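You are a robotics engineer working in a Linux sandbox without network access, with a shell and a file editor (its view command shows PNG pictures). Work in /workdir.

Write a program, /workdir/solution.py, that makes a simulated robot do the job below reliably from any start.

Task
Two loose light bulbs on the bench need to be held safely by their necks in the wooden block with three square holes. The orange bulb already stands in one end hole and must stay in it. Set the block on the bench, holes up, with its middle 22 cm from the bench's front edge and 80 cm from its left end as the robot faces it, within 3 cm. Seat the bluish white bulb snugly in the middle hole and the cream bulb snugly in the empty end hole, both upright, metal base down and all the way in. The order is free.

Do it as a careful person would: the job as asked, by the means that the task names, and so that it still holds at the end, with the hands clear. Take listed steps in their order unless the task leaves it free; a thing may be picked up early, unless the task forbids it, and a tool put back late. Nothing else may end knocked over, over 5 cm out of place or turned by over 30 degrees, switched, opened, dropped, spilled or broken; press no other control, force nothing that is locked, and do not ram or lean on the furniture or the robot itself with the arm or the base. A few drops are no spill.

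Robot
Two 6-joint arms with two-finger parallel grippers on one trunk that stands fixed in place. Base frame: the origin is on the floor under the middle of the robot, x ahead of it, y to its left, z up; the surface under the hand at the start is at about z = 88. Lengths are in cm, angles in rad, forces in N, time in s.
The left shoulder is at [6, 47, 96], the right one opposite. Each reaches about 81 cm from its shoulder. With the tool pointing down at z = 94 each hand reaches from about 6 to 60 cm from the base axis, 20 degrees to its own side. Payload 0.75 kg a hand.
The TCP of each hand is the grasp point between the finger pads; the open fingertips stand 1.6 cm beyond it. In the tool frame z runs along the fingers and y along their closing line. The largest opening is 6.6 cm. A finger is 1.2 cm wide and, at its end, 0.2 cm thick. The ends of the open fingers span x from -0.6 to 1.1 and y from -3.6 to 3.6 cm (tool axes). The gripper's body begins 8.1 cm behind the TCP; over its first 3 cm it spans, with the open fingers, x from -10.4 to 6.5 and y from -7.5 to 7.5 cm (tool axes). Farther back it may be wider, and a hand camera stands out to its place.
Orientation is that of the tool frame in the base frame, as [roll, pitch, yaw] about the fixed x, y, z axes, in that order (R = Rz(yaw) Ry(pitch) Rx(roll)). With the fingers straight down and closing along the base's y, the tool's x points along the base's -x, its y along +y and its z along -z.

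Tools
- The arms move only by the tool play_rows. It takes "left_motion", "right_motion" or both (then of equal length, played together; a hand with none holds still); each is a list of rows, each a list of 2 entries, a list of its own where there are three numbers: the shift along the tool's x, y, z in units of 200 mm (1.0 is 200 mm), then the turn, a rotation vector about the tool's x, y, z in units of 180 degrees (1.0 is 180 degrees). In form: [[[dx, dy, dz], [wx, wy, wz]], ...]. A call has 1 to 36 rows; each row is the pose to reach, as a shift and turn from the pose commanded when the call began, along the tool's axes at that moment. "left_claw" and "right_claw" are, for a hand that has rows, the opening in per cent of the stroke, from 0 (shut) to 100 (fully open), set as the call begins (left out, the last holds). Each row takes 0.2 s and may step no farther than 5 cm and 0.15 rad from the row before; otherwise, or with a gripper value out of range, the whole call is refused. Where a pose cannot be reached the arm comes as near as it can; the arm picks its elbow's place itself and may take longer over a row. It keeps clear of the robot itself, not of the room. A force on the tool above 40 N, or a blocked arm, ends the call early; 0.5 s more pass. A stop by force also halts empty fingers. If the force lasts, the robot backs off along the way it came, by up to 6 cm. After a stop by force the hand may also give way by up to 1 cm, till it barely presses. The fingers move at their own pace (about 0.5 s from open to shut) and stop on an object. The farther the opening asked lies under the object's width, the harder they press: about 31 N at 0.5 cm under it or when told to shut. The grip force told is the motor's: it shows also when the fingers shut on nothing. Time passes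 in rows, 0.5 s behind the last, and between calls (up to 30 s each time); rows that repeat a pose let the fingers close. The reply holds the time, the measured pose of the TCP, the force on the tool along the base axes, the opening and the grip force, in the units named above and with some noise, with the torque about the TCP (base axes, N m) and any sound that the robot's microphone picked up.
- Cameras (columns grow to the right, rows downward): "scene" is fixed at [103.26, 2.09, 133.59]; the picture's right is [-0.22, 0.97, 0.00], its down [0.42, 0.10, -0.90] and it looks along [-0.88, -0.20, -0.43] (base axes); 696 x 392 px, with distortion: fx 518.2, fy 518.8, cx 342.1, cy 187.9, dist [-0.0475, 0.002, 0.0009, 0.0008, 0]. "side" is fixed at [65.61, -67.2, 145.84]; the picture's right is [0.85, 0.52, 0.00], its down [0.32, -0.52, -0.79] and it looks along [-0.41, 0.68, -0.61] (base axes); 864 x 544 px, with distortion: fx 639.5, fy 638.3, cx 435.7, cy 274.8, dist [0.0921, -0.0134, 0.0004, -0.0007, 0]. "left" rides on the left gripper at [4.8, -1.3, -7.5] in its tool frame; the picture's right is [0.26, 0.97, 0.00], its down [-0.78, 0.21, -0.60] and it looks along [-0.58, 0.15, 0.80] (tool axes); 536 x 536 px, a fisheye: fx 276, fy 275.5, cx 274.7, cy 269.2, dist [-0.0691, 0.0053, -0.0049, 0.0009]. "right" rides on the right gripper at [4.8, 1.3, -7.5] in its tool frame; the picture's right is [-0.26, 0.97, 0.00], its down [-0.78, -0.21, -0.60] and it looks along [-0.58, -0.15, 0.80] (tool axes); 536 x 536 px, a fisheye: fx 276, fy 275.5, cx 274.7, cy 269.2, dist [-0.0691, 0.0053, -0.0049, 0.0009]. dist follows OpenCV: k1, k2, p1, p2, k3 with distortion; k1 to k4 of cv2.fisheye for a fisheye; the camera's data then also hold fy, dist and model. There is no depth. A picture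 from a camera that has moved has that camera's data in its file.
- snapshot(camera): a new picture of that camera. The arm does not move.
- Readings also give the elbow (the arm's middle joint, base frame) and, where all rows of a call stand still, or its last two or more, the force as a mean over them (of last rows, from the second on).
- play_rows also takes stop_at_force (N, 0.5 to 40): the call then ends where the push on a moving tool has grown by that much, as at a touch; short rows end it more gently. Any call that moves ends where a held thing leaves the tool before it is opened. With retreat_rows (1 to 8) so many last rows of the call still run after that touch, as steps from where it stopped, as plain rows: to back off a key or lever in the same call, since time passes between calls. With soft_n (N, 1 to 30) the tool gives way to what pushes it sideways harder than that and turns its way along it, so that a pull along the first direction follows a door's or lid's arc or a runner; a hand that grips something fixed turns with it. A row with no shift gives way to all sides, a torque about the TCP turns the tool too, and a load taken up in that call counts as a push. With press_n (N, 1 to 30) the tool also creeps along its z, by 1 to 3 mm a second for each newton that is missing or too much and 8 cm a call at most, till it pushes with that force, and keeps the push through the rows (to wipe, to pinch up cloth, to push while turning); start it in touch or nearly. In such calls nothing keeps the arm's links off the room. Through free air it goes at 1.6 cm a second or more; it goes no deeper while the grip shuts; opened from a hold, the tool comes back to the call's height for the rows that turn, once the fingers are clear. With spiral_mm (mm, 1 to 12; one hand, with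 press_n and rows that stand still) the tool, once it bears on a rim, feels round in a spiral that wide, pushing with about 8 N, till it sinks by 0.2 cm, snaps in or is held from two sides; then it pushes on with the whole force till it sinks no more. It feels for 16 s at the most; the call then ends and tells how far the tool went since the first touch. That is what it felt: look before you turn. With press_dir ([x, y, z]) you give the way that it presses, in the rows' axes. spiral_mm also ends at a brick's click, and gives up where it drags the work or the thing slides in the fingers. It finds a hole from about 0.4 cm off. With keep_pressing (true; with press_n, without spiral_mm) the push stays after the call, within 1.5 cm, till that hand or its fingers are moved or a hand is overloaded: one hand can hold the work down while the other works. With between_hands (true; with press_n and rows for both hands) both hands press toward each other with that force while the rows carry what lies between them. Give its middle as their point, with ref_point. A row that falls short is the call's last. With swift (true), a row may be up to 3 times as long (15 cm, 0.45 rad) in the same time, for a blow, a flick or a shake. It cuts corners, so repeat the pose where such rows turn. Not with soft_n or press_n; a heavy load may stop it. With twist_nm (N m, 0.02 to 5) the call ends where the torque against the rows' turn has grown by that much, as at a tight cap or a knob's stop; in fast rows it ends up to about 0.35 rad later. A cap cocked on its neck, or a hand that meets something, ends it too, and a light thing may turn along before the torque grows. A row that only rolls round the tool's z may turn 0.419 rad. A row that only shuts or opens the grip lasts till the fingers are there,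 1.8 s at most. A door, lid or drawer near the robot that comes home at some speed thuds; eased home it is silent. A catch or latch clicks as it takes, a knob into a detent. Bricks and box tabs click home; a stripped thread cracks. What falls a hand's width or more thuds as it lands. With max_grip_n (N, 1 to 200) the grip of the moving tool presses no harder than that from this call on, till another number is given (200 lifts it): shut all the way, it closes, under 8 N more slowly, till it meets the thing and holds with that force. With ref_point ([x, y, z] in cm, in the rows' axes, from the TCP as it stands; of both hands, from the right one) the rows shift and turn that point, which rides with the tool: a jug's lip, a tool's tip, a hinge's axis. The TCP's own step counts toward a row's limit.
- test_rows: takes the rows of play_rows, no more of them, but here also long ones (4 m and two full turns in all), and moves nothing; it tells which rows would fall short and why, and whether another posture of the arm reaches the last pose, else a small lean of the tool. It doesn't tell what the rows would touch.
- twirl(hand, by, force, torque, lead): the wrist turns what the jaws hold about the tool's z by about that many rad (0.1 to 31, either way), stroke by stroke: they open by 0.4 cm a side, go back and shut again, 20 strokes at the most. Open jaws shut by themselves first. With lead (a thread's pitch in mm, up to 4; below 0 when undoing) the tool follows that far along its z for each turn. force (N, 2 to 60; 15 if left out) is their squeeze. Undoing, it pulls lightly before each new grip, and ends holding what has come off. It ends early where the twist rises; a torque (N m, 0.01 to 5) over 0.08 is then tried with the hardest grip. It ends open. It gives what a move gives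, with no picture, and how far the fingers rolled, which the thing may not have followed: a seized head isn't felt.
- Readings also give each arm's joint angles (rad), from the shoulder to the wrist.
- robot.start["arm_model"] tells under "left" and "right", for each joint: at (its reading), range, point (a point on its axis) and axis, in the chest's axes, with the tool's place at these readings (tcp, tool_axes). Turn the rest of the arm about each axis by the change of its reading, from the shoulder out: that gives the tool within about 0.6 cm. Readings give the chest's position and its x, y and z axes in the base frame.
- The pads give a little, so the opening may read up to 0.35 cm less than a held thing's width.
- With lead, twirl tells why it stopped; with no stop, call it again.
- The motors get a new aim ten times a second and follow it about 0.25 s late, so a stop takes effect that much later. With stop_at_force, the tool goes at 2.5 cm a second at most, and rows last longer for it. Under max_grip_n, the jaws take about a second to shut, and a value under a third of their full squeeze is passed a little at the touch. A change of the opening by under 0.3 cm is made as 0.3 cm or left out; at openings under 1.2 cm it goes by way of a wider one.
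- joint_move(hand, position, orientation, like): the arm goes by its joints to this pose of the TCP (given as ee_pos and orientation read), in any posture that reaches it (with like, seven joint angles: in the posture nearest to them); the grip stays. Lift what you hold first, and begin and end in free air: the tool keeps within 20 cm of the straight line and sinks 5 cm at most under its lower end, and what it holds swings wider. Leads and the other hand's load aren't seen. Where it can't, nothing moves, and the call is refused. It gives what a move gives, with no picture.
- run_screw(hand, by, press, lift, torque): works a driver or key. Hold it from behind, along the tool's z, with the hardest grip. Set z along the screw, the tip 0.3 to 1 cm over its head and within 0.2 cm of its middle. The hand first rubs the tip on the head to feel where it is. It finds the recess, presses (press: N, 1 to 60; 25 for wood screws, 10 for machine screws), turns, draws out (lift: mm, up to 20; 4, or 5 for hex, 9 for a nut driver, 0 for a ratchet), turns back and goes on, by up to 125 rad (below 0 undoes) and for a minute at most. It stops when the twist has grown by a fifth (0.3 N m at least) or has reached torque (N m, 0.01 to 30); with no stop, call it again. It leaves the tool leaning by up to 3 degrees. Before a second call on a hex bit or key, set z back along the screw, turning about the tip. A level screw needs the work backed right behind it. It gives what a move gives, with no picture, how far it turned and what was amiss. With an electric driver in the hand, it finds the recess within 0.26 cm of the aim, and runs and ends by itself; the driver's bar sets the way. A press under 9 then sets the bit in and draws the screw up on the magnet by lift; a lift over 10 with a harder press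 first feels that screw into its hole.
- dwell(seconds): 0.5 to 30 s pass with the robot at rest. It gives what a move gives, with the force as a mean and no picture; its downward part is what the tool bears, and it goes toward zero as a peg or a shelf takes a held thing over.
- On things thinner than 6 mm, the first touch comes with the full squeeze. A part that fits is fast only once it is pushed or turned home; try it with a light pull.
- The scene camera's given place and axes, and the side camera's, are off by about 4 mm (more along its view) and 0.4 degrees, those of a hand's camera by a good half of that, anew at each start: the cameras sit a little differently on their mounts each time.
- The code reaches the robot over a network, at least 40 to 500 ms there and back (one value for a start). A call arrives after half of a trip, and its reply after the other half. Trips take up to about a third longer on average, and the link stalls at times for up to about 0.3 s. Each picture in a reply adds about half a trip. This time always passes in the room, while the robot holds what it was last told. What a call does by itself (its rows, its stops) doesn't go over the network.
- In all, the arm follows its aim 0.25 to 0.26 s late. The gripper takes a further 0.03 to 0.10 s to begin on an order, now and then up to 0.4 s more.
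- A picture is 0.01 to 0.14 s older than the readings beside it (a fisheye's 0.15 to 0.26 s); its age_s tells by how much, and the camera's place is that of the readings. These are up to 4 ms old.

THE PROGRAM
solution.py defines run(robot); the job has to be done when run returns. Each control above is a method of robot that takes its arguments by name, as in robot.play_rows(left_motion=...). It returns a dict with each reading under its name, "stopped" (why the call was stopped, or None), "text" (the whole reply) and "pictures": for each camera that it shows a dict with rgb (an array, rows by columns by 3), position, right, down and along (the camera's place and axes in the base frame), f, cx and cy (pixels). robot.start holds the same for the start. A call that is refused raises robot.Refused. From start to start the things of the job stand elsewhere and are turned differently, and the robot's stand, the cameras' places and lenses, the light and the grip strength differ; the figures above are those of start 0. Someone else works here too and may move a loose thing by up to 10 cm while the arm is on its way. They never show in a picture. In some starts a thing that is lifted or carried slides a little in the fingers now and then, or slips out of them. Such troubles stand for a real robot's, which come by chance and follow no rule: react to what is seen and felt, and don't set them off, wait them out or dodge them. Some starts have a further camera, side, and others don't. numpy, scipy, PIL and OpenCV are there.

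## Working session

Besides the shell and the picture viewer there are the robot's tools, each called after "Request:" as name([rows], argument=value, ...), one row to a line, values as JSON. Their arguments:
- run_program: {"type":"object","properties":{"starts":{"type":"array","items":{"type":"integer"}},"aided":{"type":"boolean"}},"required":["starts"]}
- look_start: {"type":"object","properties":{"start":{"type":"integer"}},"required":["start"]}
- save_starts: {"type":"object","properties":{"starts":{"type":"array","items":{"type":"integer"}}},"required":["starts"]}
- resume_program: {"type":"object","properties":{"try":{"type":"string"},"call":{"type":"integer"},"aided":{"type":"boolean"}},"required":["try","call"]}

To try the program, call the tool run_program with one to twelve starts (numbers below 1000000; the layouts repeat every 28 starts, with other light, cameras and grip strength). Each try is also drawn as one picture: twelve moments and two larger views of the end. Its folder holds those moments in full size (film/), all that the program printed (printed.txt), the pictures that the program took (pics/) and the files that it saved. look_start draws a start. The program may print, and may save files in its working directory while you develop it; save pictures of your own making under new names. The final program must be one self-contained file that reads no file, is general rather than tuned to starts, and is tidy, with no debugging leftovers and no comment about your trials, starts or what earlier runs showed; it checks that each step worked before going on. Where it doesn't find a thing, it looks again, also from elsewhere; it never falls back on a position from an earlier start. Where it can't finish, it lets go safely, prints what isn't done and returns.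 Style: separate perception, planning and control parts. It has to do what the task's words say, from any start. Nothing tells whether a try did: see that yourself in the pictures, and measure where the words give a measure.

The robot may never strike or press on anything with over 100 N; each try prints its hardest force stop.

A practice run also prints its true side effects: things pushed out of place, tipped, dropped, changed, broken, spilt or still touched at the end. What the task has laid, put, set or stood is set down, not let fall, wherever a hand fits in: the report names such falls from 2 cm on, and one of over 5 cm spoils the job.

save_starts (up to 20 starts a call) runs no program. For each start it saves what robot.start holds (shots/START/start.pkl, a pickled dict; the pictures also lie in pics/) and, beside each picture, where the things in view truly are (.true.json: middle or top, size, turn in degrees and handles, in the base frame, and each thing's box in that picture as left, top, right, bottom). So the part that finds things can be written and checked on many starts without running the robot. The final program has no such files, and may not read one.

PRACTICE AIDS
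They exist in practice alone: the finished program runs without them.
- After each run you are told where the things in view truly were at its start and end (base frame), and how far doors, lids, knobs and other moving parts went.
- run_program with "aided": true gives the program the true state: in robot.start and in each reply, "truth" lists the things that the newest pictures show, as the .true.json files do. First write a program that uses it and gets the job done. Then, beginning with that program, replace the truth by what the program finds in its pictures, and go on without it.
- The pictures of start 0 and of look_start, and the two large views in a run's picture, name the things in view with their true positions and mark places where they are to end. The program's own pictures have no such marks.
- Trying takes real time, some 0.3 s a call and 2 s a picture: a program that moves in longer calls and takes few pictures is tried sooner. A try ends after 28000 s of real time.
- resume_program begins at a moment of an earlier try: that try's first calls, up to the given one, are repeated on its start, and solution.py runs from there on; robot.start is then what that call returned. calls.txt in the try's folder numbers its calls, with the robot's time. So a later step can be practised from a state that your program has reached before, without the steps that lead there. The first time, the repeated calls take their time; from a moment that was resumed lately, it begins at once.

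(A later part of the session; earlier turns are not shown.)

```bash
cd /workdir; cat parts/b_vision.py
```

```text
# ======================================================================================
# Perception: pictures
# ======================================================================================

FISHEYE_FIELD = 1.05
CHANNEL_WEIGHTS = np.array([1.0, 1.5, 2.5], np.float32)
FINGER_HULL = np.array([  # x, y beyond the pad, z in the tool's frame
    [-0.6, -0.1, 2.0], [0.9, -0.1, 2.0], [-0.6, 0.5, 2.0], [0.9, 0.5, 2.0],
    [-2.4, 0.1, -5.5], [3.2, 0.1, -5.5], [-2.4, 2.9, -4.5], [3.2, 2.9, -4.5]])
FINGER_SILHOUETTES = np.array([  # of the open finger nearer to the camera, and of the other
    [[-0.94, 3.48, -3.0], [-0.46, 3.48, 2.25], [0.67, 3.48, 2.2], [2.46, 3.48, -3.0]],
    [[-1.42, -3.48, -3.0], [-0.36, -3.48, 2.04], [0.7, -3.48, 2.04], [2.25, -3.48, -3.0]]])


class View:
    """A picture with its camera. Its channels are brightness, warmth (red less blue) and
    greenness, all relative to the bench top, which takes out the light and the colour cast."""

    def __init__(self, picture, tool=None, opening=FULL_OPENING, mount_error=np.zeros(3)):
        axes = np.column_stack([picture[key] for key in ("right", "down", "along")])
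        self.told = Pose(picture["position"], Rotation.from_matrix(axes).as_matrix())
        if tool is not None:
            self.told = self.told.shifted(tool.R @ mount_error)
        self.pose = self.told
        self.tool = tool
        self.focal = np.array([picture["f"], picture.get("fy", picture["f"])], float)
        self.centre = np.array([picture["cx"], picture["cy"]], float)
        self.dist = np.array(picture.get("dist", np.zeros(5)), float)
        self.fisheye = picture.get("model") == "fisheye"
        rgb = np.asarray(picture["rgb"], np.float32)
        self.free = self._free_pixels(rgb.shape[:2], opening)
        red, green, blue = cv2.split(rgb / self._bench_colour(rgb))
        self.image = cv2.merge([(red + green + blue) / 3, red - blue, green - (red + blue) / 2])
        slope = ndimage.gaussian_filter1d(cv2.blur(self.image, (1, 5))[::5], 1.0, axis=1, order=1)
        self.grain = np.percentile(norm(slope * CHANNEL_WEIGHTS)[self.free[::5] > 0], 35) + 0.0005

    def lens(self, points):
        """Pixels of points that are given in the camera's frame; far off where out of sight."""
        x, y, z = np.moveaxis(points, -1, 0)
        radius = np.maximum(np.hypot(x, y), 1e-9)
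        angle = np.arctan2(radius, z)
        if self.fisheye:
            scale = angle * np.polyval([*self.dist[3::-1], 1], angle ** 2) / radius
            flat = np.stack([x * scale, y * scale], -1)
        else:
            k1, k2, p1, p2, k3 = self.dist
            a, b = x / np.maximum(z, 1e-6), y / np.maximum(z, 1e-6)
            r2 = a * a + b * b
            scale = np.polyval([k3, k2, k1, 1], np.minimum(r2, 4))
            flat = np.stack([a * scale + 2 * p1 * a * b + p2 * (r2 + 2 * a * a),
                             b * scale + 2 * p2 * a * b + p1 * (r2 + 2 * b * b)], -1)
        in_front = angle < (1.5 if self.fisheye else 1.0)
        return np.where(in_front[..., None], flat * self.focal + self.centre, -1e4)

    def project(self, points):
        return self.lens(self.pose.local(points))

    def sees(self, pixels):
        return sample(self.free, pixels) > 0.99

    def true_tool(self):
        """Where the tool truly is, going by the camera's fitted pose."""
        return self.pose @ self.told.inverse() @ self.tool

    def _free_pixels(self, shape, opening):
        """1 where the picture shows the room, 0 on its border and on the fingers."""
        free = np.zeros(shape, np.float32)
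        free[2:-2, 2:-2] = 1
        if self.fisheye:
            rim = self.lens(np.array([np.sin(FISHEYE_FIELD), 0, np.cos(FISHEYE_FIELD)]))
            rows, columns = np.indices(shape)
            free *= np.hypot(columns - self.centre[0], rows - self.centre[1]) < rim[0] - self.centre[0]
        if self.tool is not None:
            a, b = np.triu_indices(len(FINGER_HULL), 1)
            wires = np.linspace(FINGER_HULL[a], FINGER_HULL[b], 12).reshape(-1, 3)
            for side in (-1, 1):
                pixels = self.project(self.tool.place((wires + [0, opening / 2, 0]) * [1, side, 1]))
                cv2.fillConvexPoly(free, cv2.convexHull(pixels[pixels[:, 0] > -1e3].astype(np.int32)), 0)
        return free

    def _bench_colour(self, rgb):
        """The colour of the bright, grey stretches at the bench's level in front of the robot."""
        pixels = self.project(level_grid((24, 64), (-60, 90), 0.7, BENCH_Z).reshape(-1, 3))
        pixels = pixels[self.sees(pixels)]
        if len(pixels) < 20:
            return np.full(3, 175, np.float32)
        colours = sample(rgb, pixels)
        greyness = colours.sum(1) * (1 - 2.5 * np.ptp(colours, axis=1) / (colours.max(1) + 1))
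        return np.median(colours[greyness >= np.percentile(greyness, 55)], axis=0) + 1


def sample(image, pixels):
    """The image's values at any array of pixel positions; 0 outside the image."""
    pixels = np.asarray(pixels, np.float32)
    flat = pixels.reshape(-1, 2)
    padded = np.pad(flat, ((0, 512 - len(flat) % 512), (0, 0))).reshape(-1, 512, 2)
    values = cv2.remap(image, padded, None, cv2.INTER_LINEAR)
    return values.reshape(-1, *image.shape[2:])[:len(flat)].reshape(pixels.shape[:-1] + image.shape[2:])


def level_grid(x_span, y_span, step, z):
    x, y = np.meshgrid(np.arange(*x_span, step), np.arange(*y_span, step), indexing="ij")
    return np.stack([x, y, np.full(x.shape, z)], -1)


def woodiness(colours):
    """From 0 for the bench and the white bulbs to 1 for wood, lit or shaded."""
    return np.clip((colours[..., 1] / (colours[..., 0] + 0.03) - 0.2) / 0.25, 0, 1)


# ======================================================================================
# Perception: outlines of the things, and fitting them to a picture's edges
# ======================================================================================

ANY_EDGE, WOOD_EDGE, BRIGHT_EDGE, DARK_LINE = range(4)
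NEAR_REACH = 5  # pixels


@dataclass
class Outline:
    """Points on a thing's visible edges, the directions along and across each edge, and what each
    looks like. The direction across points to the wooden or brighter side."""
    points: np.ndarray
    along: np.ndarray
    across: np.ndarray
    kinds: np.ndarray

    def __getitem__(self, chosen):
        return Outline(*(column[chosen] for column in vars(self).values()))

    def __add__(self, other):
        return Outline(*map(np.concatenate, zip(vars(self).values(), vars(other).values())))


def hit_block(block, eye, rays):
    """How far each ray runs till it meets the block; infinite where it misses."""
    start, heading = block.local(eye), rays @ block.R + 1e-12
    planes = (BLOCK_BOXES[None] - start) / heading[:, None, None]
    enter, leave = planes.min(2).max(2), planes.max(2).min(2)
    return np.where((enter < leave) & (enter > 0), enter, np.inf).min(1)


def hit_balls(balls, eye, rays):
    """How far each ray runs till it meets one of the balls; infinite where it misses."""
    offsets = balls[:, :3] - eye
    along = rays @ offsets.T
    depth = balls[:, 3] ** 2 - (norm(offsets) ** 2 - along ** 2)
    reached = np.where((depth > 0) & (along > 0), along - np.sqrt(np.abs(depth)), np.inf)
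    return reached.min(1, initial=np.inf)


def block_outline(block, eye):
    """The block's silhouette, and the rims of the collars' bright tops."""
    points = block.place(BLOCK_EDGES[0])
    distance = norm(points - eye)
    along = BLOCK_EDGES[1] @ block.R.T
    across = unit(np.cross(points - eye, along))
    wood, top, met = [], [], []
    for side in (1, -1):
        rays = unit(points + side * 0.08 * across - eye)
        reach = hit_block(block, eye, rays)
        wood.append(np.isfinite(reach))
        reach = np.where(wood[-1], reach, 1e3)
        top.append(np.abs(block.local(eye + rays * reach[:, None])[:, 2] - BLOCK_HEIGHT) < 1e-3)
        met.append(reach - distance)
    silhouette = wood[0] != wood[1]
    visible = (np.abs(np.minimum(*met)) < 0.45) & (silhouette | (top[0] != top[1]))
    sign = np.where(np.where(silhouette, wood[0], top[0]), 1.0, -1.0)
    return Outline(points, along, across * sign[:, None], np.where(silhouette, WOOD_EDGE, BRIGHT_EDGE))[visible]


def bulb_outline(bulb, eye):
    """A bulb's silhouette and the dark ring above its base."""
    here = bulb.local(eye)
    range_, height = max(np.hypot(*here[:2]), 1e-6), here[2] + GLOBE_HEIGHT
    facing = azimuth_of(here)

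    def on_wall(heights, radii, angles):
        out = np.column_stack([np.cos(facing + angles), np.sin(facing + angles), 0 * angles])
        return out * np.c_[radii] + np.outer(heights - GLOBE_HEIGHT, UP), out

    to_eye = unit(here)
    angles = np.linspace(0, 2 * np.pi, 48, endpoint=False)
    out = np.column_stack([np.cos(angles), np.sin(angles), 0 * angles]) @ turn_onto(UP, to_eye).T
    upper = PROFILE[PROFILE[:, 0] > 5]
    skin = on_wall(*np.repeat(upper, 60, 0).T, np.tile(np.linspace(-np.pi, np.pi, 60), len(upper)))[0]
    flat = (skin - here) / np.maximum((here - skin) @ to_eye, 0.1)[:, None]
    nearness = np.exp(400 * (flat @ out.T - (flat @ out.T).max(0)) * norm(here) / 10)
    globe = nearness.T @ skin / nearness.sum(0)[:, None]
    on_globe = globe[:, 2] > -1.6
    globe = globe[on_globe]
    parts = [(globe, out[on_globe])]

    heights = np.r_[np.linspace(0.5, BASE_LENGTH - 0.3, 7), np.linspace(BASE_LENGTH + 0.4, 6.2, 12)]
    on_neck = heights > BASE_LENGTH
    radii = np.where(on_neck, np.interp(heights, *PROFILE.T), BASE_RADIUS)
    slopes = on_neck * (np.interp(heights + 0.1, *PROFILE.T) - np.interp(heights - 0.1, *PROFILE.T)) / 0.2
    cosine = (radii + slopes * (height - heights)) / range_
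    grazed = np.abs(cosine) < 1
    for side in (1, -1):
        wall, out = on_wall(heights[grazed], radii[grazed], side * np.arccos(cosine[grazed]))
        parts.append((wall, out - np.outer(slopes[grazed], UP)))

    arc = np.linspace(-1.1, 1.1, 10)
    for level_, radius, angles in ((FOOT_CHAMFER, FOOT_RADIUS, arc + np.pi * (height < 0)),
                                   (BASE_LENGTH, BASE_RADIUS, arc)):
        rim, out = on_wall(np.full(10, level_), np.full(10, radius), angles)
        parts.append((rim, np.cross(rim - here, np.cross(UP, out))))

    points, across = (np.concatenate(column) for column in zip(*parts))
    index = np.arange(len(points))
    kinds = np.where(index >= len(points) - 10, DARK_LINE, ANY_EDGE)
    balls, rays = bulb_balls(Pose([0, 0, 0])), unit(points - here)
    globe_reach = hit_balls(balls[:1] - [0, 0, 0, 0.1], here, rays)
    hidden = np.where(index < len(globe), np.isfinite(hit_balls(balls[1:], here, rays)),
                      np.where(kinds == DARK_LINE, globe_reach < norm(points - here), np.isfinite(globe_reach)))
    along = unit(np.cross(rays, across))
    return Outline(bulb.place(points), along @ bulb.R.T, unit(across) @ bulb.R.T, kinds)[~hidden]


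def polygon_outline(frame, corners, normal, counts):
    """Edges from corner to corner in a plane, brighter on the left as seen against its normal."""
    sides = list(zip(corners, corners[1:], counts))
    points = np.concatenate([np.linspace(a, b, count + 2)[1:-1] for a, b, count in sides])
    along = np.concatenate([np.tile(unit(b - a), (count, 1)) for a, b, count in sides])
    return Outline(frame.place(points), along @ frame.R.T, np.cross(normal, along) @ frame.R.T,
                   np.full(len(points), BRIGHT_EDGE))


def front_outline(front, _eye):
    """A stretch of the bench top's front edge; the frame's x points onto the bench."""
    return polygon_outline(front, np.array([[0, 35, 0], [0, -35, 0]]), UP, [90])


def corner_outline(corner, _eye):
    """The bench top's left end and front edge, near the corner between them."""
    return polygon_outline(corner, np.array([[22, 0, 0], [0, 0, 0], [0, -22, 0]]), UP, [45, 45])


def fingers_outline(tool, eye):
    """The dark, open fingers as the camera on their hand sees them."""
    side = [1, np.sign(tool.local(eye)[1]), 1]
    near, far = (polygon_outline(tool, corners * side, [0, -1, 0], [12, 6, 12]) for corners in FINGER_SILHOUETTES)
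    return near + far


OUTLINE_OF = {"block": block_outline, "front": front_outline, "corner": corner_outline,
              "fingers": fingers_outline, **dict.fromkeys(HOLE_OF, bulb_outline)}


def visible_outline(view, name, things):
    """The part of a thing's outline that neither the fingers nor the other things hide."""
    eye = view.pose.p
    outline = OUTLINE_OF[name](things[name], eye)
    outline = outline[view.sees(view.project(outline.points))]
    rays, distance = unit(outline.points - eye), norm(outline.points - eye)
    clear = np.ones(len(rays), bool)
    for other, pose in things.items():
        if other == "block" != name:
            clear &= hit_block(pose, eye, rays) > distance - 0.1
        elif other in HOLE_OF and other != name:
            clear &= hit_balls(bulb_balls(pose) + [0, 0, 0, 0.2], eye, rays) > distance
    return outline[clear]


def pixel_normals(view, outline):
    """The outline's pixels, and the unit normals of its edges in the picture."""
    pixels = view.project(outline.points)
    normals = unit(view.project(outline.points + 0.01 * outline.along) - pixels)[:, ::-1] * [1, -1]
    side = np.sum(normals * (view.project(outline.points + 0.01 * outline.across) - pixels), 1)
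    return pixels, normals * np.where(side < 0, -1, 1)[:, None]


def find_edges(view, pixels, normals, kinds, reach):
    """For each outline point: how far along its normal the picture's edge lies, and how clear it is."""
    offsets = np.arange(-reach - 4, reach + 5, dtype=float)
    lines = pixels[:, None] + offsets[:, None] * normals[:, None]
    sideways = (normals[:, ::-1] * [1, -1])[:, None]
    band = np.array([sample(view.image, lines + k * sideways) for k in (-2, -1, 0, 1, 2)])
    profile = band.mean(0)
    slope = ndimage.gaussian_filter1d(profile, 1.0, axis=1, order=1)
    side_slope = ndimage.gaussian_filter1d((band[3:].sum(0) - band[:2].sum(0)) / 6, 1.0, axis=1)
    parallel = norm(side_slope * CHANNEL_WEIGHTS) < 0.45 * norm(slope * CHANNEL_WEIGHTS) + view.grain
    trough = ndimage.gaussian_filter1d(profile[..., 0], 1.2, axis=1, order=2)
    wood_gain = ndimage.gaussian_filter1d(woodiness(profile), 2.0, axis=1, order=1)
    strength = np.choose(kinds[:, None], [
        (norm(slope * CHANNEL_WEIGHTS) - view.grain) / (3.5 * view.grain),
        (slope[..., 1] - 0.5 * slope[..., 0]) * (wood_gain > 0.04) / 0.04,
        slope[..., 0] / 0.025,
        trough / 0.012])
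    before, peak, after = strength[:, 3:-5], strength[:, 4:-4], strength[:, 5:-3]
    usable = ndimage.minimum_filter1d(view.sees(lines), 5, axis=1) & (parallel | (kinds[:, None] == DARK_LINE))
    is_edge = (peak >= before) & (peak > after) & (peak > 0.3) & usable[:, 4:-4]
    clearness = np.where(is_edge, peak / (1 + np.abs(peak)), 0)
    misfit = offsets[4:-4] / reach
    if reach > NEAR_REACH:
        misfit = (offsets[4:-4] - normals @ common_shift(clearness, normals, reach)[:, None]) / (2 + reach / 4)
    best = np.argmax(clearness * np.exp(-0.5 * misfit ** 2), 1)
    before, peak, after, clearness = (a[np.arange(len(best)), best] for a in (before, peak, after, clearness))
    fraction = 0.5 * (after - before) / np.maximum(2 * peak - before - after, 1e-6)
    return best - reach + fraction * (clearness > 0), clearness


def common_shift(clearness, normals, reach):
    """The shift of a whole outline in the picture that brings the most points near clear edges."""
    votes = ndimage.grey_dilation(clearness, structure=-(np.arange(-5, 6)[None] / (2 + reach / 6)) ** 2)
    shifts = level_grid((-reach, reach), (-reach, reach), max(1, reach / 14), 0)[..., :2].reshape(-1, 2)
    shifts = shifts[norm(shifts) < reach]
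    tally = np.take_along_axis(votes, np.rint(normals @ shifts.T).astype(int) + reach, 1).sum(0)
    return shifts[np.argmax(tally * (1 - 0.25 * (norm(shifts) / reach) ** 2))]


def edge_terms(view, name, things, reach):
    """What the picture's edges ask of a thing: its outline's points, how each point's pixel moves
    across its edge with the point, and each edge's offset and clearness."""
    outline = visible_outline(view, name, things)
    if not len(outline.points):
        return np.zeros((0, 3)), np.zeros((0, 3)), np.zeros(0), np.zeros(0)
    pixels, normals = pixel_normals(view, outline)
    offsets, clearness = find_edges(view, pixels, normals, outline.kinds, reach)
    moved = view.project(outline.points[:, None] + 0.01 * np.eye(3)) - pixels[:, None]
    return outline.points, np.sum(moved * normals[:, None], 2) / 0.01, offsets, clearness


def edge_equations(view, things, names, reach):
    """Linear equations for the shifts and turns of the named things, and of the "camera" if named,
    that bring the outlines onto the edges: their rows, right sides and weights."""
    poses = {**things, "camera": view.pose}
    equations = []
    for name in (name for name in names if name != "camera"):
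        points, gradient, offsets, clearness = edge_terms(view, name, things, reach)
        rows = np.zeros((len(points), len(names), 6))
        for moved, sign in ((name, 1), ("camera", -1)):
            if moved in names:
                rows[:, names.index(moved)] = sign * np.hstack([gradient, np.cross(points - poses[moved].p, gradient)])
        equations.append((rows.reshape(len(points), 6 * len(names)), offsets, clearness / (1.2 + 0.3 * reach) ** 2))
    return [np.concatenate(column) for column in zip(*equations)]


def fit(view, things, spreads, reaches, shared=0):
    """Move the things named in spreads, and the "camera" if named, till the outlines lie on the
    picture's edges. Each is held back by its own spread in shift and turn, and by a covariance that
    they share. Returns the fitted things; the view's pose is changed in place."""
    names = list(spreads)
    priors = {**things, "camera": view.pose}
    poses = dict(priors)
    stiffness = np.linalg.inv(np.diag(np.concatenate(list(spreads.values())) ** 2) + shared)
    for reach in reaches:
        rows, offsets, weights = edge_equations(view, without(poses, "camera"), names, reach)
        drift = np.concatenate([poses[name] - priors[name] for name in names])
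        step = np.zeros(len(drift))
        for tolerance in (reach, reach * 0.5, reach * 0.35, reach * 0.35):
            weighted = rows.T * weights / (1 + ((offsets - rows @ step) / tolerance) ** 2)
            step = np.linalg.solve(weighted @ rows + stiffness, weighted @ offsets - stiffness @ drift)
        for name, change in zip(names, step.reshape(-1, 6)):
            poses[name] = poses[name] + change
        view.pose = poses["camera"]
    return without(poses, "camera")


def support(view, name, things):
    """The share of a thing's visible outline that lies on edges, and the number of its points."""
    points, gradient, offsets, clearness = edge_terms(view, name, things, NEAR_REACH)
    tolerance = 0.9 + 0.07 * norm(gradient)
    return (np.mean((np.abs(offsets) < tolerance) & (clearness > 0)) if len(points) else 0.0), len(points)


def spread(shift, height, lean, yaw):
    return np.array([shift, shift, height, lean, lean, yaw])


def mount_error_of(picture, tool):
    """How far a hand's camera sits from its told place, in the tool's frame, going by the open fingers."""
    view = View(picture)
    seen = fit(view, {"fingers": tool}, {"fingers": spread(0.25, 0.25, 1e-4, 1e-4)}, (16, 12, 8, 5, 3, 3))
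    return -tool.local(seen["fingers"].p) if support(view, "fingers", seen)[0] > 0.7 else np.zeros(3)
```

```bash
cd /workdir; cat parts/c_detect.py parts/d_world.py
```

```text
# ======================================================================================
# Perception: finding things of which nothing is known yet
# ======================================================================================

WORK_AREA = np.array([[12.0, -65.0], [85.0, 65.0]])
RING = 9
GOOD_SUPPORT = 0.6
HAND_SIGHT = 50.0
GLASS = {  # the least and the most warmth and greenness
    "bluish": np.array([[-0.06, -0.04], [0.05, -0.006]]),
    "cream": np.array([[0.06, -0.025], [0.3, 0.03]]),
    "orange": np.array([[0.42, 0.015], [1.1, 0.12]])}


def ring_scores(image, free):
    """For each pixel, how well the edges around it follow a circle of RING pixels."""
    smooth = cv2.GaussianBlur(image * CHANNEL_WEIGHTS, (0, 0), 0.7)
    dx, dy = (cv2.Sobel(smooth, cv2.CV_32F, *order) / 8 for order in ((1, 0), (0, 1)))
    xx, yy, xy = (dx * dx).sum(2), (dy * dy).sum(2), (dx * dy).sum(2)
    weight = cv2.erode(free, np.ones((3, 3))) / (np.maximum(xx + yy, 0.8 * cv2.blur(xx + yy, (5, 5))) + 0.008 ** 2)
    y, x = np.mgrid[-RING - 2:RING + 3, -RING - 2:RING + 3].astype(np.float32)
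    ring, angle = np.exp(-0.5 * ((np.hypot(x, y) - RING) / 0.6) ** 2), 2 * np.arctan2(y, x)
    ring = ring * (ring > 0.01) / ring.sum()
    score = (cv2.filter2D((xx - yy) * weight, -1, ring * np.cos(angle))
             + cv2.filter2D(2 * xy * weight, -1, ring * np.sin(angle)))
    return score / np.maximum(cv2.blur(free, ring.shape), 0.7)


def globe_candidates(view, count=4):
    """Names and centres of round things of a globe's size and colour just over the bench.
    They are sought in a stereographic copy of the picture, where every ball is a circle."""
    scale = 2 * view.focal[0]
    half = np.array(view.free.shape[::-1]) * (0.6 if view.fisheye else 0.5)
    a, b = np.meshgrid(*(np.arange(-int(h), int(h)) / scale for h in half))
    pixels = view.lens(np.stack([2 * a, 2 * b, 1 - a * a - b * b], -1))
    image, free = sample(view.image, pixels), sample(view.free, pixels)
    found = []
    for radius in 11 * 1.055 ** np.arange(40 if view.fisheye else 26):
        small, small_free = (cv2.resize(layer, None, fx=RING / radius, fy=RING / radius, interpolation=cv2.INTER_AREA)
                             for layer in (image, free))
        score = ring_scores(small, small_free)
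        rows, columns = np.nonzero((score > 0.3) & (score == cv2.dilate(score, np.ones((5, 5)))))
        middle = ((np.column_stack([columns, rows]) + 0.5) * radius / RING - 0.5 - half.astype(int)) / scale
        near, far = (2 * np.arctan(norm(middle) + side * radius / scale) for side in (-1, 1))
        off_axis = (near + far)[:, None] / 2
        rays = np.hstack([unit(middle) * np.sin(off_axis), np.cos(off_axis)])
        found += zip(score[rows, columns], view.pose.place(rays * GLOBE / np.sin((far - near)[:, None] / 2)))
    globes, eye = [], view.pose.p
    for _, centre in sorted(found, key=lambda entry: -entry[0]):
        distance = norm(centre - eye)
        if (LYING_HEIGHT - height_slack(view, centre) < centre[2] - BENCH_Z < GLOBE_HEIGHT + height_slack(view, centre)
                and np.all((WORK_AREA[0] < centre[:2]) & (centre[:2] < WORK_AREA[1]))
                and (distance < HAND_SIGHT or not view.fisheye)
                and not any(norm(np.cross(unit(other - eye), centre - eye)) < 0.8
                            and abs(norm(other - eye) / distance - 1) < 0.13 for _, other in globes)):
            name = glass_colour(view, Pose(centre))
            if name and sum(name == other for other, _ in globes) < count:
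                globes.append((name, centre))
    return globes


def height_slack(view, centre):
    return 2.0 + 0.12 * (view.pose.p[2] - centre[2])


def glass_colour(view, bulb):
    """The name of the bulb's colour; None where its upper part is no smooth glass of such a colour."""
    disc = level_grid((-0.78, 0.79), (-0.78, 0.79), 0.13, 0).reshape(-1, 3)
    disc = disc[norm(disc) < 0.78]
    skin = (disc + np.outer(np.sqrt(1 - norm(disc) ** 2), UP)) @ turn_onto(UP, unit(view.pose.p - bulb.p)).T
    pixels = view.project(bulb.p + GLOBE * skin)
    shown = view.sees(pixels) & (skin @ bulb.z > -0.4)
    if shown.sum() < 20:
        return None
    skin, colours = skin[shown], sample(view.image, pixels[shown])
    shading = np.hstack([skin, skin ** 2, skin * np.roll(skin, 1, 1)])
    roughness = np.abs(colours[:, 0] - shading @ np.linalg.lstsq(shading, colours[:, 0], rcond=None)[0])
    brightness, *tint = np.median(colours, 0) + 1e-6
    if brightness < 0.6 or np.percentile(roughness, 85) > 0.09 * brightness:
        return None
    return next((name for name, (low, high) in GLASS.items()
                 if np.all((low * brightness < tint) & (tint < high * brightness))), None)


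def at_height(view, point, height):
    """The point moved along its line of sight to this height over the bench."""
    eye = view.pose.p
    return eye + (point - eye) * np.clip((BENCH_Z + height - eye[2]) / (point[2] - eye[2] - 1e-9), 0.8, 1.25)


def lying_guesses(view, centre):
    """The two ways of lying with the globe here in which the neck's sides best follow edges."""
    azimuths = np.arange(0, 360, 6) * DEG
    axes = np.cos(LYING_LEAN) * UP - np.sin(LYING_LEAN) * np.array([level(azimuth) for azimuth in azimuths])
    heights = np.linspace(0.5, 5.5, 8)
    sideways = unit(np.cross(axes, centre - view.pose.p))[:, None, None] * np.array([-1, 1])[:, None, None]
    points = (centre + axes[:, None, None] * (heights - GLOBE_HEIGHT)[:, None]
              + sideways * np.interp(heights, *PROFILE.T)[:, None])
    along, across = (np.broadcast_to(a, points.shape).reshape(-1, 3) for a in (axes[:, None, None], sideways))
    sides = Outline(points.reshape(-1, 3), along, across, np.full(len(along), ANY_EDGE))
    offsets, clearness = find_edges(view, *pixel_normals(view, sides), sides.kinds, NEAR_REACH)
    pixels_per_cm = view.focal[0] / norm(centre - view.pose.p)
    score = (clearness / (1 + (offsets / (0.2 * pixels_per_cm)) ** 2)).reshape(len(axes), -1).sum(1)
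    score *= score == ndimage.maximum_filter1d(score, 7, mode="wrap")
    return [Pose(centre, lying_bulb(0, 0, azimuths[k]).R) for k in np.argsort(-score)[:2]]


def bulbs_at(view, name, centre, block):
    """The standing or lying bulbs that explain a globe, each with its merit."""
    def near(height):
        return abs(centre[2] - BENCH_Z - height) < height_slack(view, centre)

    def start(height):
        return centre if view.fisheye else at_height(view, centre, height)

    guesses = [Pose(start(GLOBE_HEIGHT))] if near(GLOBE_HEIGHT) else []
    if name == "orange":
        block = Pose(start(GLOBE_HEIGHT) - [0, 0, PLATE + GLOBE_HEIGHT])
    elif near(LYING_HEIGHT):
        guesses += lying_guesses(view, start(LYING_HEIGHT))
    for guess in guesses:
        things = {name: guess} if block is None else {name: guess, "block": block}
        things = fit(view, things, {name: spread(2.0, 1.5 if view.fisheye else 0.5, 3 * DEG, 6 * DEG)}, (8, 5, 3, 3))
        share, count = support(view, name, things)
        if share > GOOD_SUPPORT and count >= (55 if guess.lean else 28) and glass_colour(view, things[name]) == name:
            yield count * (share - 0.5), name, things[name]


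def find_bulbs(view, block=None):
    """The bulbs in the picture, by name."""
    found = [entry for name, centre in globe_candidates(view) for entry in bulbs_at(view, name, centre, block)]
    return {name: bulb for _, name, bulb in sorted(found, key=lambda entry: entry[0])}


def find_block(view, bulbs):
    """The block, as the stretch of wood that leads away from under the orange bulb."""
    anchor = at_height(view, bulbs["orange"].p, PLATE + GLOBE_HEIGHT)
    spots = np.array([[x + a, b, BLOCK_HEIGHT] for x in HOLE_OF.values()
                      for a in (-2.2, 0, 2.2) for b in (-2.2, 0, 2.2)])
    guesses = [on_bench(*(anchor - HOLE_OF["orange"] * level(yaw))[:2], yaw) for yaw in np.arange(0, 360, 3) * DEG]
    pixels = view.project(np.array([guess.place(spots) for guess in guesses]))
    wood = np.sum((woodiness(sample(view.image, pixels)) - 0.5) * view.sees(pixels), 1)
    guess = guesses[np.argmax(ndimage.gaussian_filter1d(wood, 1.5, mode="wrap"))]
    things = fit(view, {**bulbs, "block": guess}, {"block": spread(1.5, 1.0, 3 * DEG, 8 * DEG)},
                 (20, 14, 10, 7, 5, 3, 3) if view.fisheye else (10, 7, 5, 3, 3))
    share, count = support(view, "block", things)
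    return things["block"] if share > GOOD_SUPPORT and count >= 80 else None


def benchlike(view, points):
    """1 at the points where the picture has the bench top's colour, -1 where not, 0 where it ends."""
    pixels = view.project(points)
    brightness, warmth, greenness = np.moveaxis(sample(view.image, pixels), -1, 0)
    alike = (np.abs(brightness - 1) < 0.35) & (np.abs(warmth) < 0.08) & (np.abs(greenness) < 0.05)
    return view.sees(pixels) * (2.0 * alike - 1)


def find_bench_edge(view, name, near):
    """The "front" or "corner" of the bench top near a point, where its colour ends on its level.
    Things on the bench leave some of that colour beyond them; the true corner leaves none."""
    shape = OUTLINE_OF[name](Pose([0, 0, 0]), None)[::3]
    beyond = level_grid((1, 22), (2, 14), 2.0, 0).reshape(-1, 3)[:None if name == "corner" else 0]
    places = near + level_grid((-24, 24), (-24, 24) if name == "corner" else (0, 0.1), 0.8, 0).reshape(-1, 1, 3)
    inside, outside = (benchlike(view, places + shape.points + side * shape.across) for side in (1.2, -1.2))
    stray = np.maximum(benchlike(view, places + beyond), 0).sum(1)
    guess = Pose(places[np.argmax(((inside - outside) * np.abs(inside * outside)).sum(1) - 2 * stray), 0])
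    things = fit(view, {name: guess}, {name: spread(2.0, 1e-3, 1e-4, 4 * DEG)}, (20, 14, 10, 7, 5, 3))
    share, count = support(view, name, things)
    runs_on = np.sum(benchlike(view, things[name].place(beyond)) > 0) > 3
    return things[name] if share > 0.45 and count >= 40 and not runs_on else None


# ======================================================================================
# Perception: keeping track of the things and of the hands' true places
# ======================================================================================

THINGS, BENCH_EDGES = ("block", *HOLE_OF), ("front", "corner")
SHORT_SEARCH, LONG_SEARCH = (8, 5, 3, 3), (30, 20, 13, 9, 6, 4, 3, 3)
CLEAR_SUPPORT = 0.85
JOINT_ERRORS = np.array([2.0, 0.7, 0.9, 3.2, 2.4, 3.2]) * DEG
HAND_FLEX = spread(0.22, 0.28, 0.5 * DEG, 0.5 * DEG)
CAMERA_MOUNTING = spread(0.5, 0.5, 0.4 * DEG, 0.4 * DEG)
PICTURE_NOISE = spread(0.05, 0.05, 0.06 * DEG, 0.06 * DEG)
ROUGH, TOUCHED, UNTOUCHED = (np.diag(spread(doubt, 0, 0, 5 * DEG * doubt) ** 2) for doubt in (2.5, 0.7, 0.04))


def at_rest(name, pose, block):
    """The nearest pose in which the thing can rest, and the play that it has there."""
    x, y, _ = pose.p
    if name not in HOLE_OF:
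        return on_bench(x, y, pose.yaw), spread(0.02 if name == "block" else 0.15, 0.02, 0.1 * DEG, 0.2 * DEG)
    if abs(pose.lean - LYING_LEAN) < 14 * DEG:
        return lying_bulb(x, y, azimuth_of(-pose.z)), spread(0.15, 0.25, 3 * DEG, 6 * DEG)
    if pose.lean > 10 * DEG:
        return pose, spread(0.4, 0.4, 8 * DEG, 8 * DEG)
    for seat in () if block is None else (seated_bulb(block, hole) for hole in HOLE_OF):
        if norm(seat.p[:2] - (x, y)) < 2.6:
            return seat, spread(0.25, 0.15, 1.5 * DEG, 1e-3)
    return standing_bulb(x, y), spread(0.04, 0.04, 0.2 * DEG, 1e-3)


def joint_doubt(arm):
    """The covariance of the joints' errors, which leave the fingertips nearly right in an easy posture."""
    covariance = np.diag(JOINT_ERRORS ** 2)
    shift = arm.jacobian(Pose(arm.shoulder + [45, 0, 0], pointing(0, 0)))[:3] @ np.sqrt(covariance)
    return np.sqrt(covariance) @ np.linalg.inv(np.eye(6) + shift.T @ shift / 0.45 ** 2) @ np.sqrt(covariance)


class Belief:
    """The joint covariance of named errors of six numbers each; pick selects one of them."""

    def __init__(self, names, covariance=0):
        size = 6 * len(names)
        self.pick = dict(zip(names, np.eye(size).reshape(-1, 6, size)))
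        self.covariance = np.zeros((size, size)) + covariance

    def loosened(self, name, fresh, keep=0):
        """The belief after an error has kept only a share of itself and got a fresh part."""
        pick = self.pick[name]
        fade = np.eye(len(pick.T)) - (1 - keep) * pick.T @ pick
        return Belief(self.pick, fade @ self.covariance @ fade + pick.T @ fresh @ pick)


@dataclass
class Sighting:
    """A picture's account of the things and its "camera": what was expected and what was fitted, and
    for each thing in view the supported share of its outline and the number of its points."""
    belief: Belief
    expected: dict
    fitted: dict
    shares: dict

    @property
    def seen(self):
        return [name for name, (share, _) in self.shares.items() if share >= GOOD_SUPPORT]

    @property
    def merit(self):
        return sum(count * max(share - 0.45, 0) for share, count in self.shares.values())


class World:
    """A Kalman filter for the places of the things and the errors of the joints, hands and cameras."""

    def __init__(self, arms, fixed_cameras):
        self.arms, self.things, self.edges = arms, {}, {}
        self.missing, self.grip = set(THINGS), None
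        doubts = {**{("joints", hand): joint_doubt(arm) for hand, arm in arms.items()},
                  **dict.fromkeys(HANDS, np.diag(HAND_FLEX ** 2)),
                  **dict.fromkeys(fixed_cameras, np.diag(CAMERA_MOUNTING ** 2))}
        self.errors = {name: np.zeros(6) for name in doubts}
        self.belief = Belief([*doubts, *THINGS, *BENCH_EDGES])
        for name, doubt in doubts.items():
            self.belief = self.belief.loosened(name, doubt)
        self.looked_from = {}

    def true_tool(self, hand, told):
        arm = self.arms[hand]
        return arm.tools(arm.postures(told) + self.errors["joints", hand]) + self.errors[hand]

    def told_tool(self, hand, true):
        arm = self.arms[hand]
        return arm.tools(arm.postures(true + -self.errors[hand]) - self.errors["joints", hand])

    def carry(self, told):
        """Move the held thing along with the hand."""
        name = self.grip.name
        pose = self.true_tool(self.grip.hand, told) @ self.grip.in_hand
        self.things = (with_block_at(self.things, on_bench(*pose.p[:2], pose.yaw)) if name == "block"
                       else {**self.things, name: pose})
        self.belief = self.belief.loosened(name, TOUCHED)

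    def release(self):
        """Take it that the held thing has come to rest."""
        self.grip = None
        self._adopt(self.things)

    def aim(self, view, camera):
        """Give a view the pose that its camera is believed to have."""
        view.pose = (self.true_tool(camera, view.tool) @ view.tool.inverse() @ view.told if camera in HANDS
                     else view.told + self.errors[camera])

    def update(self, view, camera, edges=None):
        """Take in a picture, with any edges of the bench found in it; returns the names that it shows."""
        self._let_time_pass(view, camera)
        sighting = self._track(view, camera, edges or {})
        unclear = (self.missing | set(sighting.shares)) & set(THINGS) - {*sighting.seen, self._held_bulb()}
        found = self._detect(view, sighting.fitted, unclear) if unclear else {}
        if found:
            sighting = max(sighting, self._track(view, camera, {**found, **(edges or {})}), key=lambda s: s.merit)
        seen = set(sighting.seen)
        if seen:
            self._take_in(view, camera, sighting)
        if camera in HANDS:
            self.missing |= {name for name, (share, count) in sighting.shares.items()
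                             if name in THINGS and share < 0.35 and count >= 60}
        if self.grip and self.grip.hand == camera:
            seen |= self._measure_grip(view, seen)
        self.missing -= seen
        return seen

    def _held_bulb(self):
        return self.grip.name if self.grip and self.grip.name in HOLE_OF else None

    def _let_time_pass(self, view, camera):
        """A hand flexes anew as it moves, and a thing may have crept."""
        if camera in HANDS:
            step = view.tool - self.looked_from.get(camera, view.tool)
            keep = 0.95 * np.exp(-norm(step[:3]) / 40 - norm(step[3:]) / 1.5)
            self.errors[camera] = keep * self.errors[camera]
            self.belief = self.belief.loosened(camera, (1 - keep ** 2) * np.diag(HAND_FLEX ** 2), keep)
            self.looked_from[camera] = view.tool
        for name in self.things:
            self.belief = self.belief.loosened(name, UNTOUCHED, keep=1)

    def _linear_model(self, view, camera, poses, names):
        """How the camera's and the named things' poses depend on the errors, and their own spreads."""
        pick = self.belief.pick
        rows, spreads = [pick[camera]], {"camera": PICTURE_NOISE}
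        if camera in HANDS:
            joints = self.arms[camera].jacobian(view.tool) @ pick["joints", camera]
            rows = [lever(view.told.p - view.tool.p) @ (joints + pick[camera])]
        for name in names:
            rides = name in HOLE_OF and "block" in poses and is_seated(poses, name)
            rows.append(lever(poses[name].p - poses["block"].p) @ pick["block"] if rides else pick[name])
            spreads[name] = at_rest(name, poses[name], poses.get("block"))[1]
        return np.vstack(rows), spreads

    def _track(self, view, camera, found):
        """Fit the camera and the things in view together, searching ever wider till all fits well."""
        belief, things = self.belief, self._with(found)
        for name in found:
            belief = belief.loosened(name, ROUGH)
        self.aim(view, camera)
        expected = {**things, "camera": view.pose}

        def in_view(poses):
            return [name for name in without(poses, self._held_bulb())
                    if (not view.fisheye or norm(poses[name].p - view.pose.p) < HAND_SIGHT)
                    and len(visible_outline(view, name, poses).points) >= (50 if name == "block" else 28)]

        def attempt(names, reaches, slack):
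            view.pose = expected["camera"]
            rows, spreads = self._linear_model(view, camera, things, names)
            spreads.update({name: spreads[name] + spread(slack, 0, 0, 5 * DEG * slack) for name in names})
            fitted = fit(view, things, spreads, reaches, rows @ belief.covariance @ rows.T) if names else things
            shares = {name: support(view, name, fitted) for name in in_view(fitted) if name in names}
            return Sighting(belief, expected, {**fitted, "camera": view.pose}, shares)

        names, wide = in_view(things), LONG_SEARCH if view.fisheye else LONG_SEARCH[2:]
        best = attempt(names, SHORT_SEARCH, 0)
        for slack in (0, 1.0):
            if any(share < CLEAR_SUPPORT for share, _ in best.shares.values()):
                best = max(best, attempt(names, wide, slack), key=lambda sighting: sighting.merit)
        view.pose = best.fitted["camera"] if best.seen else expected["camera"]
        return best

    def _take_in(self, view, camera, sighting):
        """The filter's update. Where a picture is much likelier with one thing moved, it has been moved."""
        names = ["camera", *sighting.seen]
        view.pose = sighting.fitted["camera"]
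        equations, offsets, weights = edge_equations(view, without(sighting.fitted, "camera"), names, 3)
        weighted = equations.T * weights / (1 + offsets ** 2)
        information = weighted @ equations
        drift = np.concatenate([sighting.fitted[name] - sighting.expected[name] for name in names])
        pull = information @ drift + weighted @ offsets
        rows, spreads = self._linear_model(view, camera, sighting.expected, sighting.seen)

        def explained(belief, surprise):
            covariance = rows @ belief.covariance @ rows.T + np.diag(np.concatenate(list(spreads.values())) ** 2)
            gain = np.linalg.inv(np.eye(len(pull)) + information @ covariance)
            steps = covariance @ gain @ pull
            return (pull @ steps + np.linalg.slogdet(gain)[1]) / 2 - surprise, belief, gain, steps

        accounts = [explained(sighting.belief, 0)]
        accounts += [explained(sighting.belief.loosened(name, ROUGH), 5) for name in sighting.seen]
        _, belief, gain, steps = max(accounts, key=lambda account: account[0])
        link = belief.covariance @ rows.T
        change = dict(zip(belief.pick, (link @ gain @ pull).reshape(-1, 6)))
        self.belief = Belief(belief.pick, belief.covariance - link @ gain @ information @ link.T)
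        self.errors = {name: error + change[name] for name, error in self.errors.items()}
        poses = {name: pose + change[name] for name, pose in {**self.things, **self.edges}.items()
                 if name in BENCH_EDGES or name == "block" or "block" not in self.things or not is_seated(self.things, name)}
        poses.update({name: sighting.expected[name] + step for name, step in zip(names, steps.reshape(-1, 6))})
        view.pose = poses.pop("camera")
        if camera in HANDS:
            self.errors[camera] = np.zeros(6)
            self.errors[camera] = view.true_tool() - self.true_tool(camera, view.tool)
        self._adopt(poses)

    def _with(self, poses):
        """The things with some of them at new poses, all at rest but a held bulb."""
        things, poses = self.things, without(poses, self._held_bulb())
        if "block" in poses:
            block = at_rest("block", poses["block"], None)[0]
            things = with_block_at(things, block) if "block" in things else {**things, "block": block}
        return {**things, **{name: at_rest(name, pose, things.get("block"))[0] for name, pose in poses.items()}}

    def _adopt(self, poses):
        poses = self._with(poses)
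        self.things = without(poses, *BENCH_EDGES)
        self.edges.update(without(poses, *THINGS))

    def _detect(self, view, things, unclear):
        bulbs = find_bulbs(view, None if "block" in unclear else things["block"])
        found = {name: pose if pose.lean > 10 * DEG else Pose(at_height(view, pose.p, GLOBE_HEIGHT + PLATE * (name == "orange")))
                 for name, pose in bulbs.items() if name in unclear}
        if "block" in unclear and "orange" in bulbs:
            block = find_block(view, bulbs)
            found.update({"block": block} if block else {})
        return found

    def _measure_grip(self, view, seen):
        """Find how the held thing sits in the hand; returns its name if the picture shows that."""
        name, to_tool = self.grip.name, view.true_tool().inverse()
        if name == "block":
            self.grip.in_hand = to_tool @ self.things["block"]
            return set()
        camera, view.pose = view.pose, to_tool @ view.pose
        others = {other: to_tool @ self.things[other] for other in seen & {"block"}}
        best_share, best = GOOD_SUPPORT, None
        for slide, swing in itertools.product((0, 0.7, -0.7), np.array([0, 7, -7, 16, -16, 28, -28]) * DEG):
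            guess = self.grip.in_hand + np.r_[-slide * self.grip.in_hand.z, 0, swing, 0]
            things = fit(view, {**others, name: guess}, {name: np.array([0.35, 0.15, 0.35, 2 * DEG, 4 * DEG, 2 * DEG])},
                         LONG_SEARCH[2:])
            share, count = support(view, name, things)
            if count >= 30 and share > best_share + 0.03:
                best_share, best = share, things[name]
            if best_share > CLEAR_SUPPORT:
                break
        view.pose = camera
        self.grip.in_hand = best or self.grip.in_hand
        self.carry(view.tool)
        return {name} if best else set()
```

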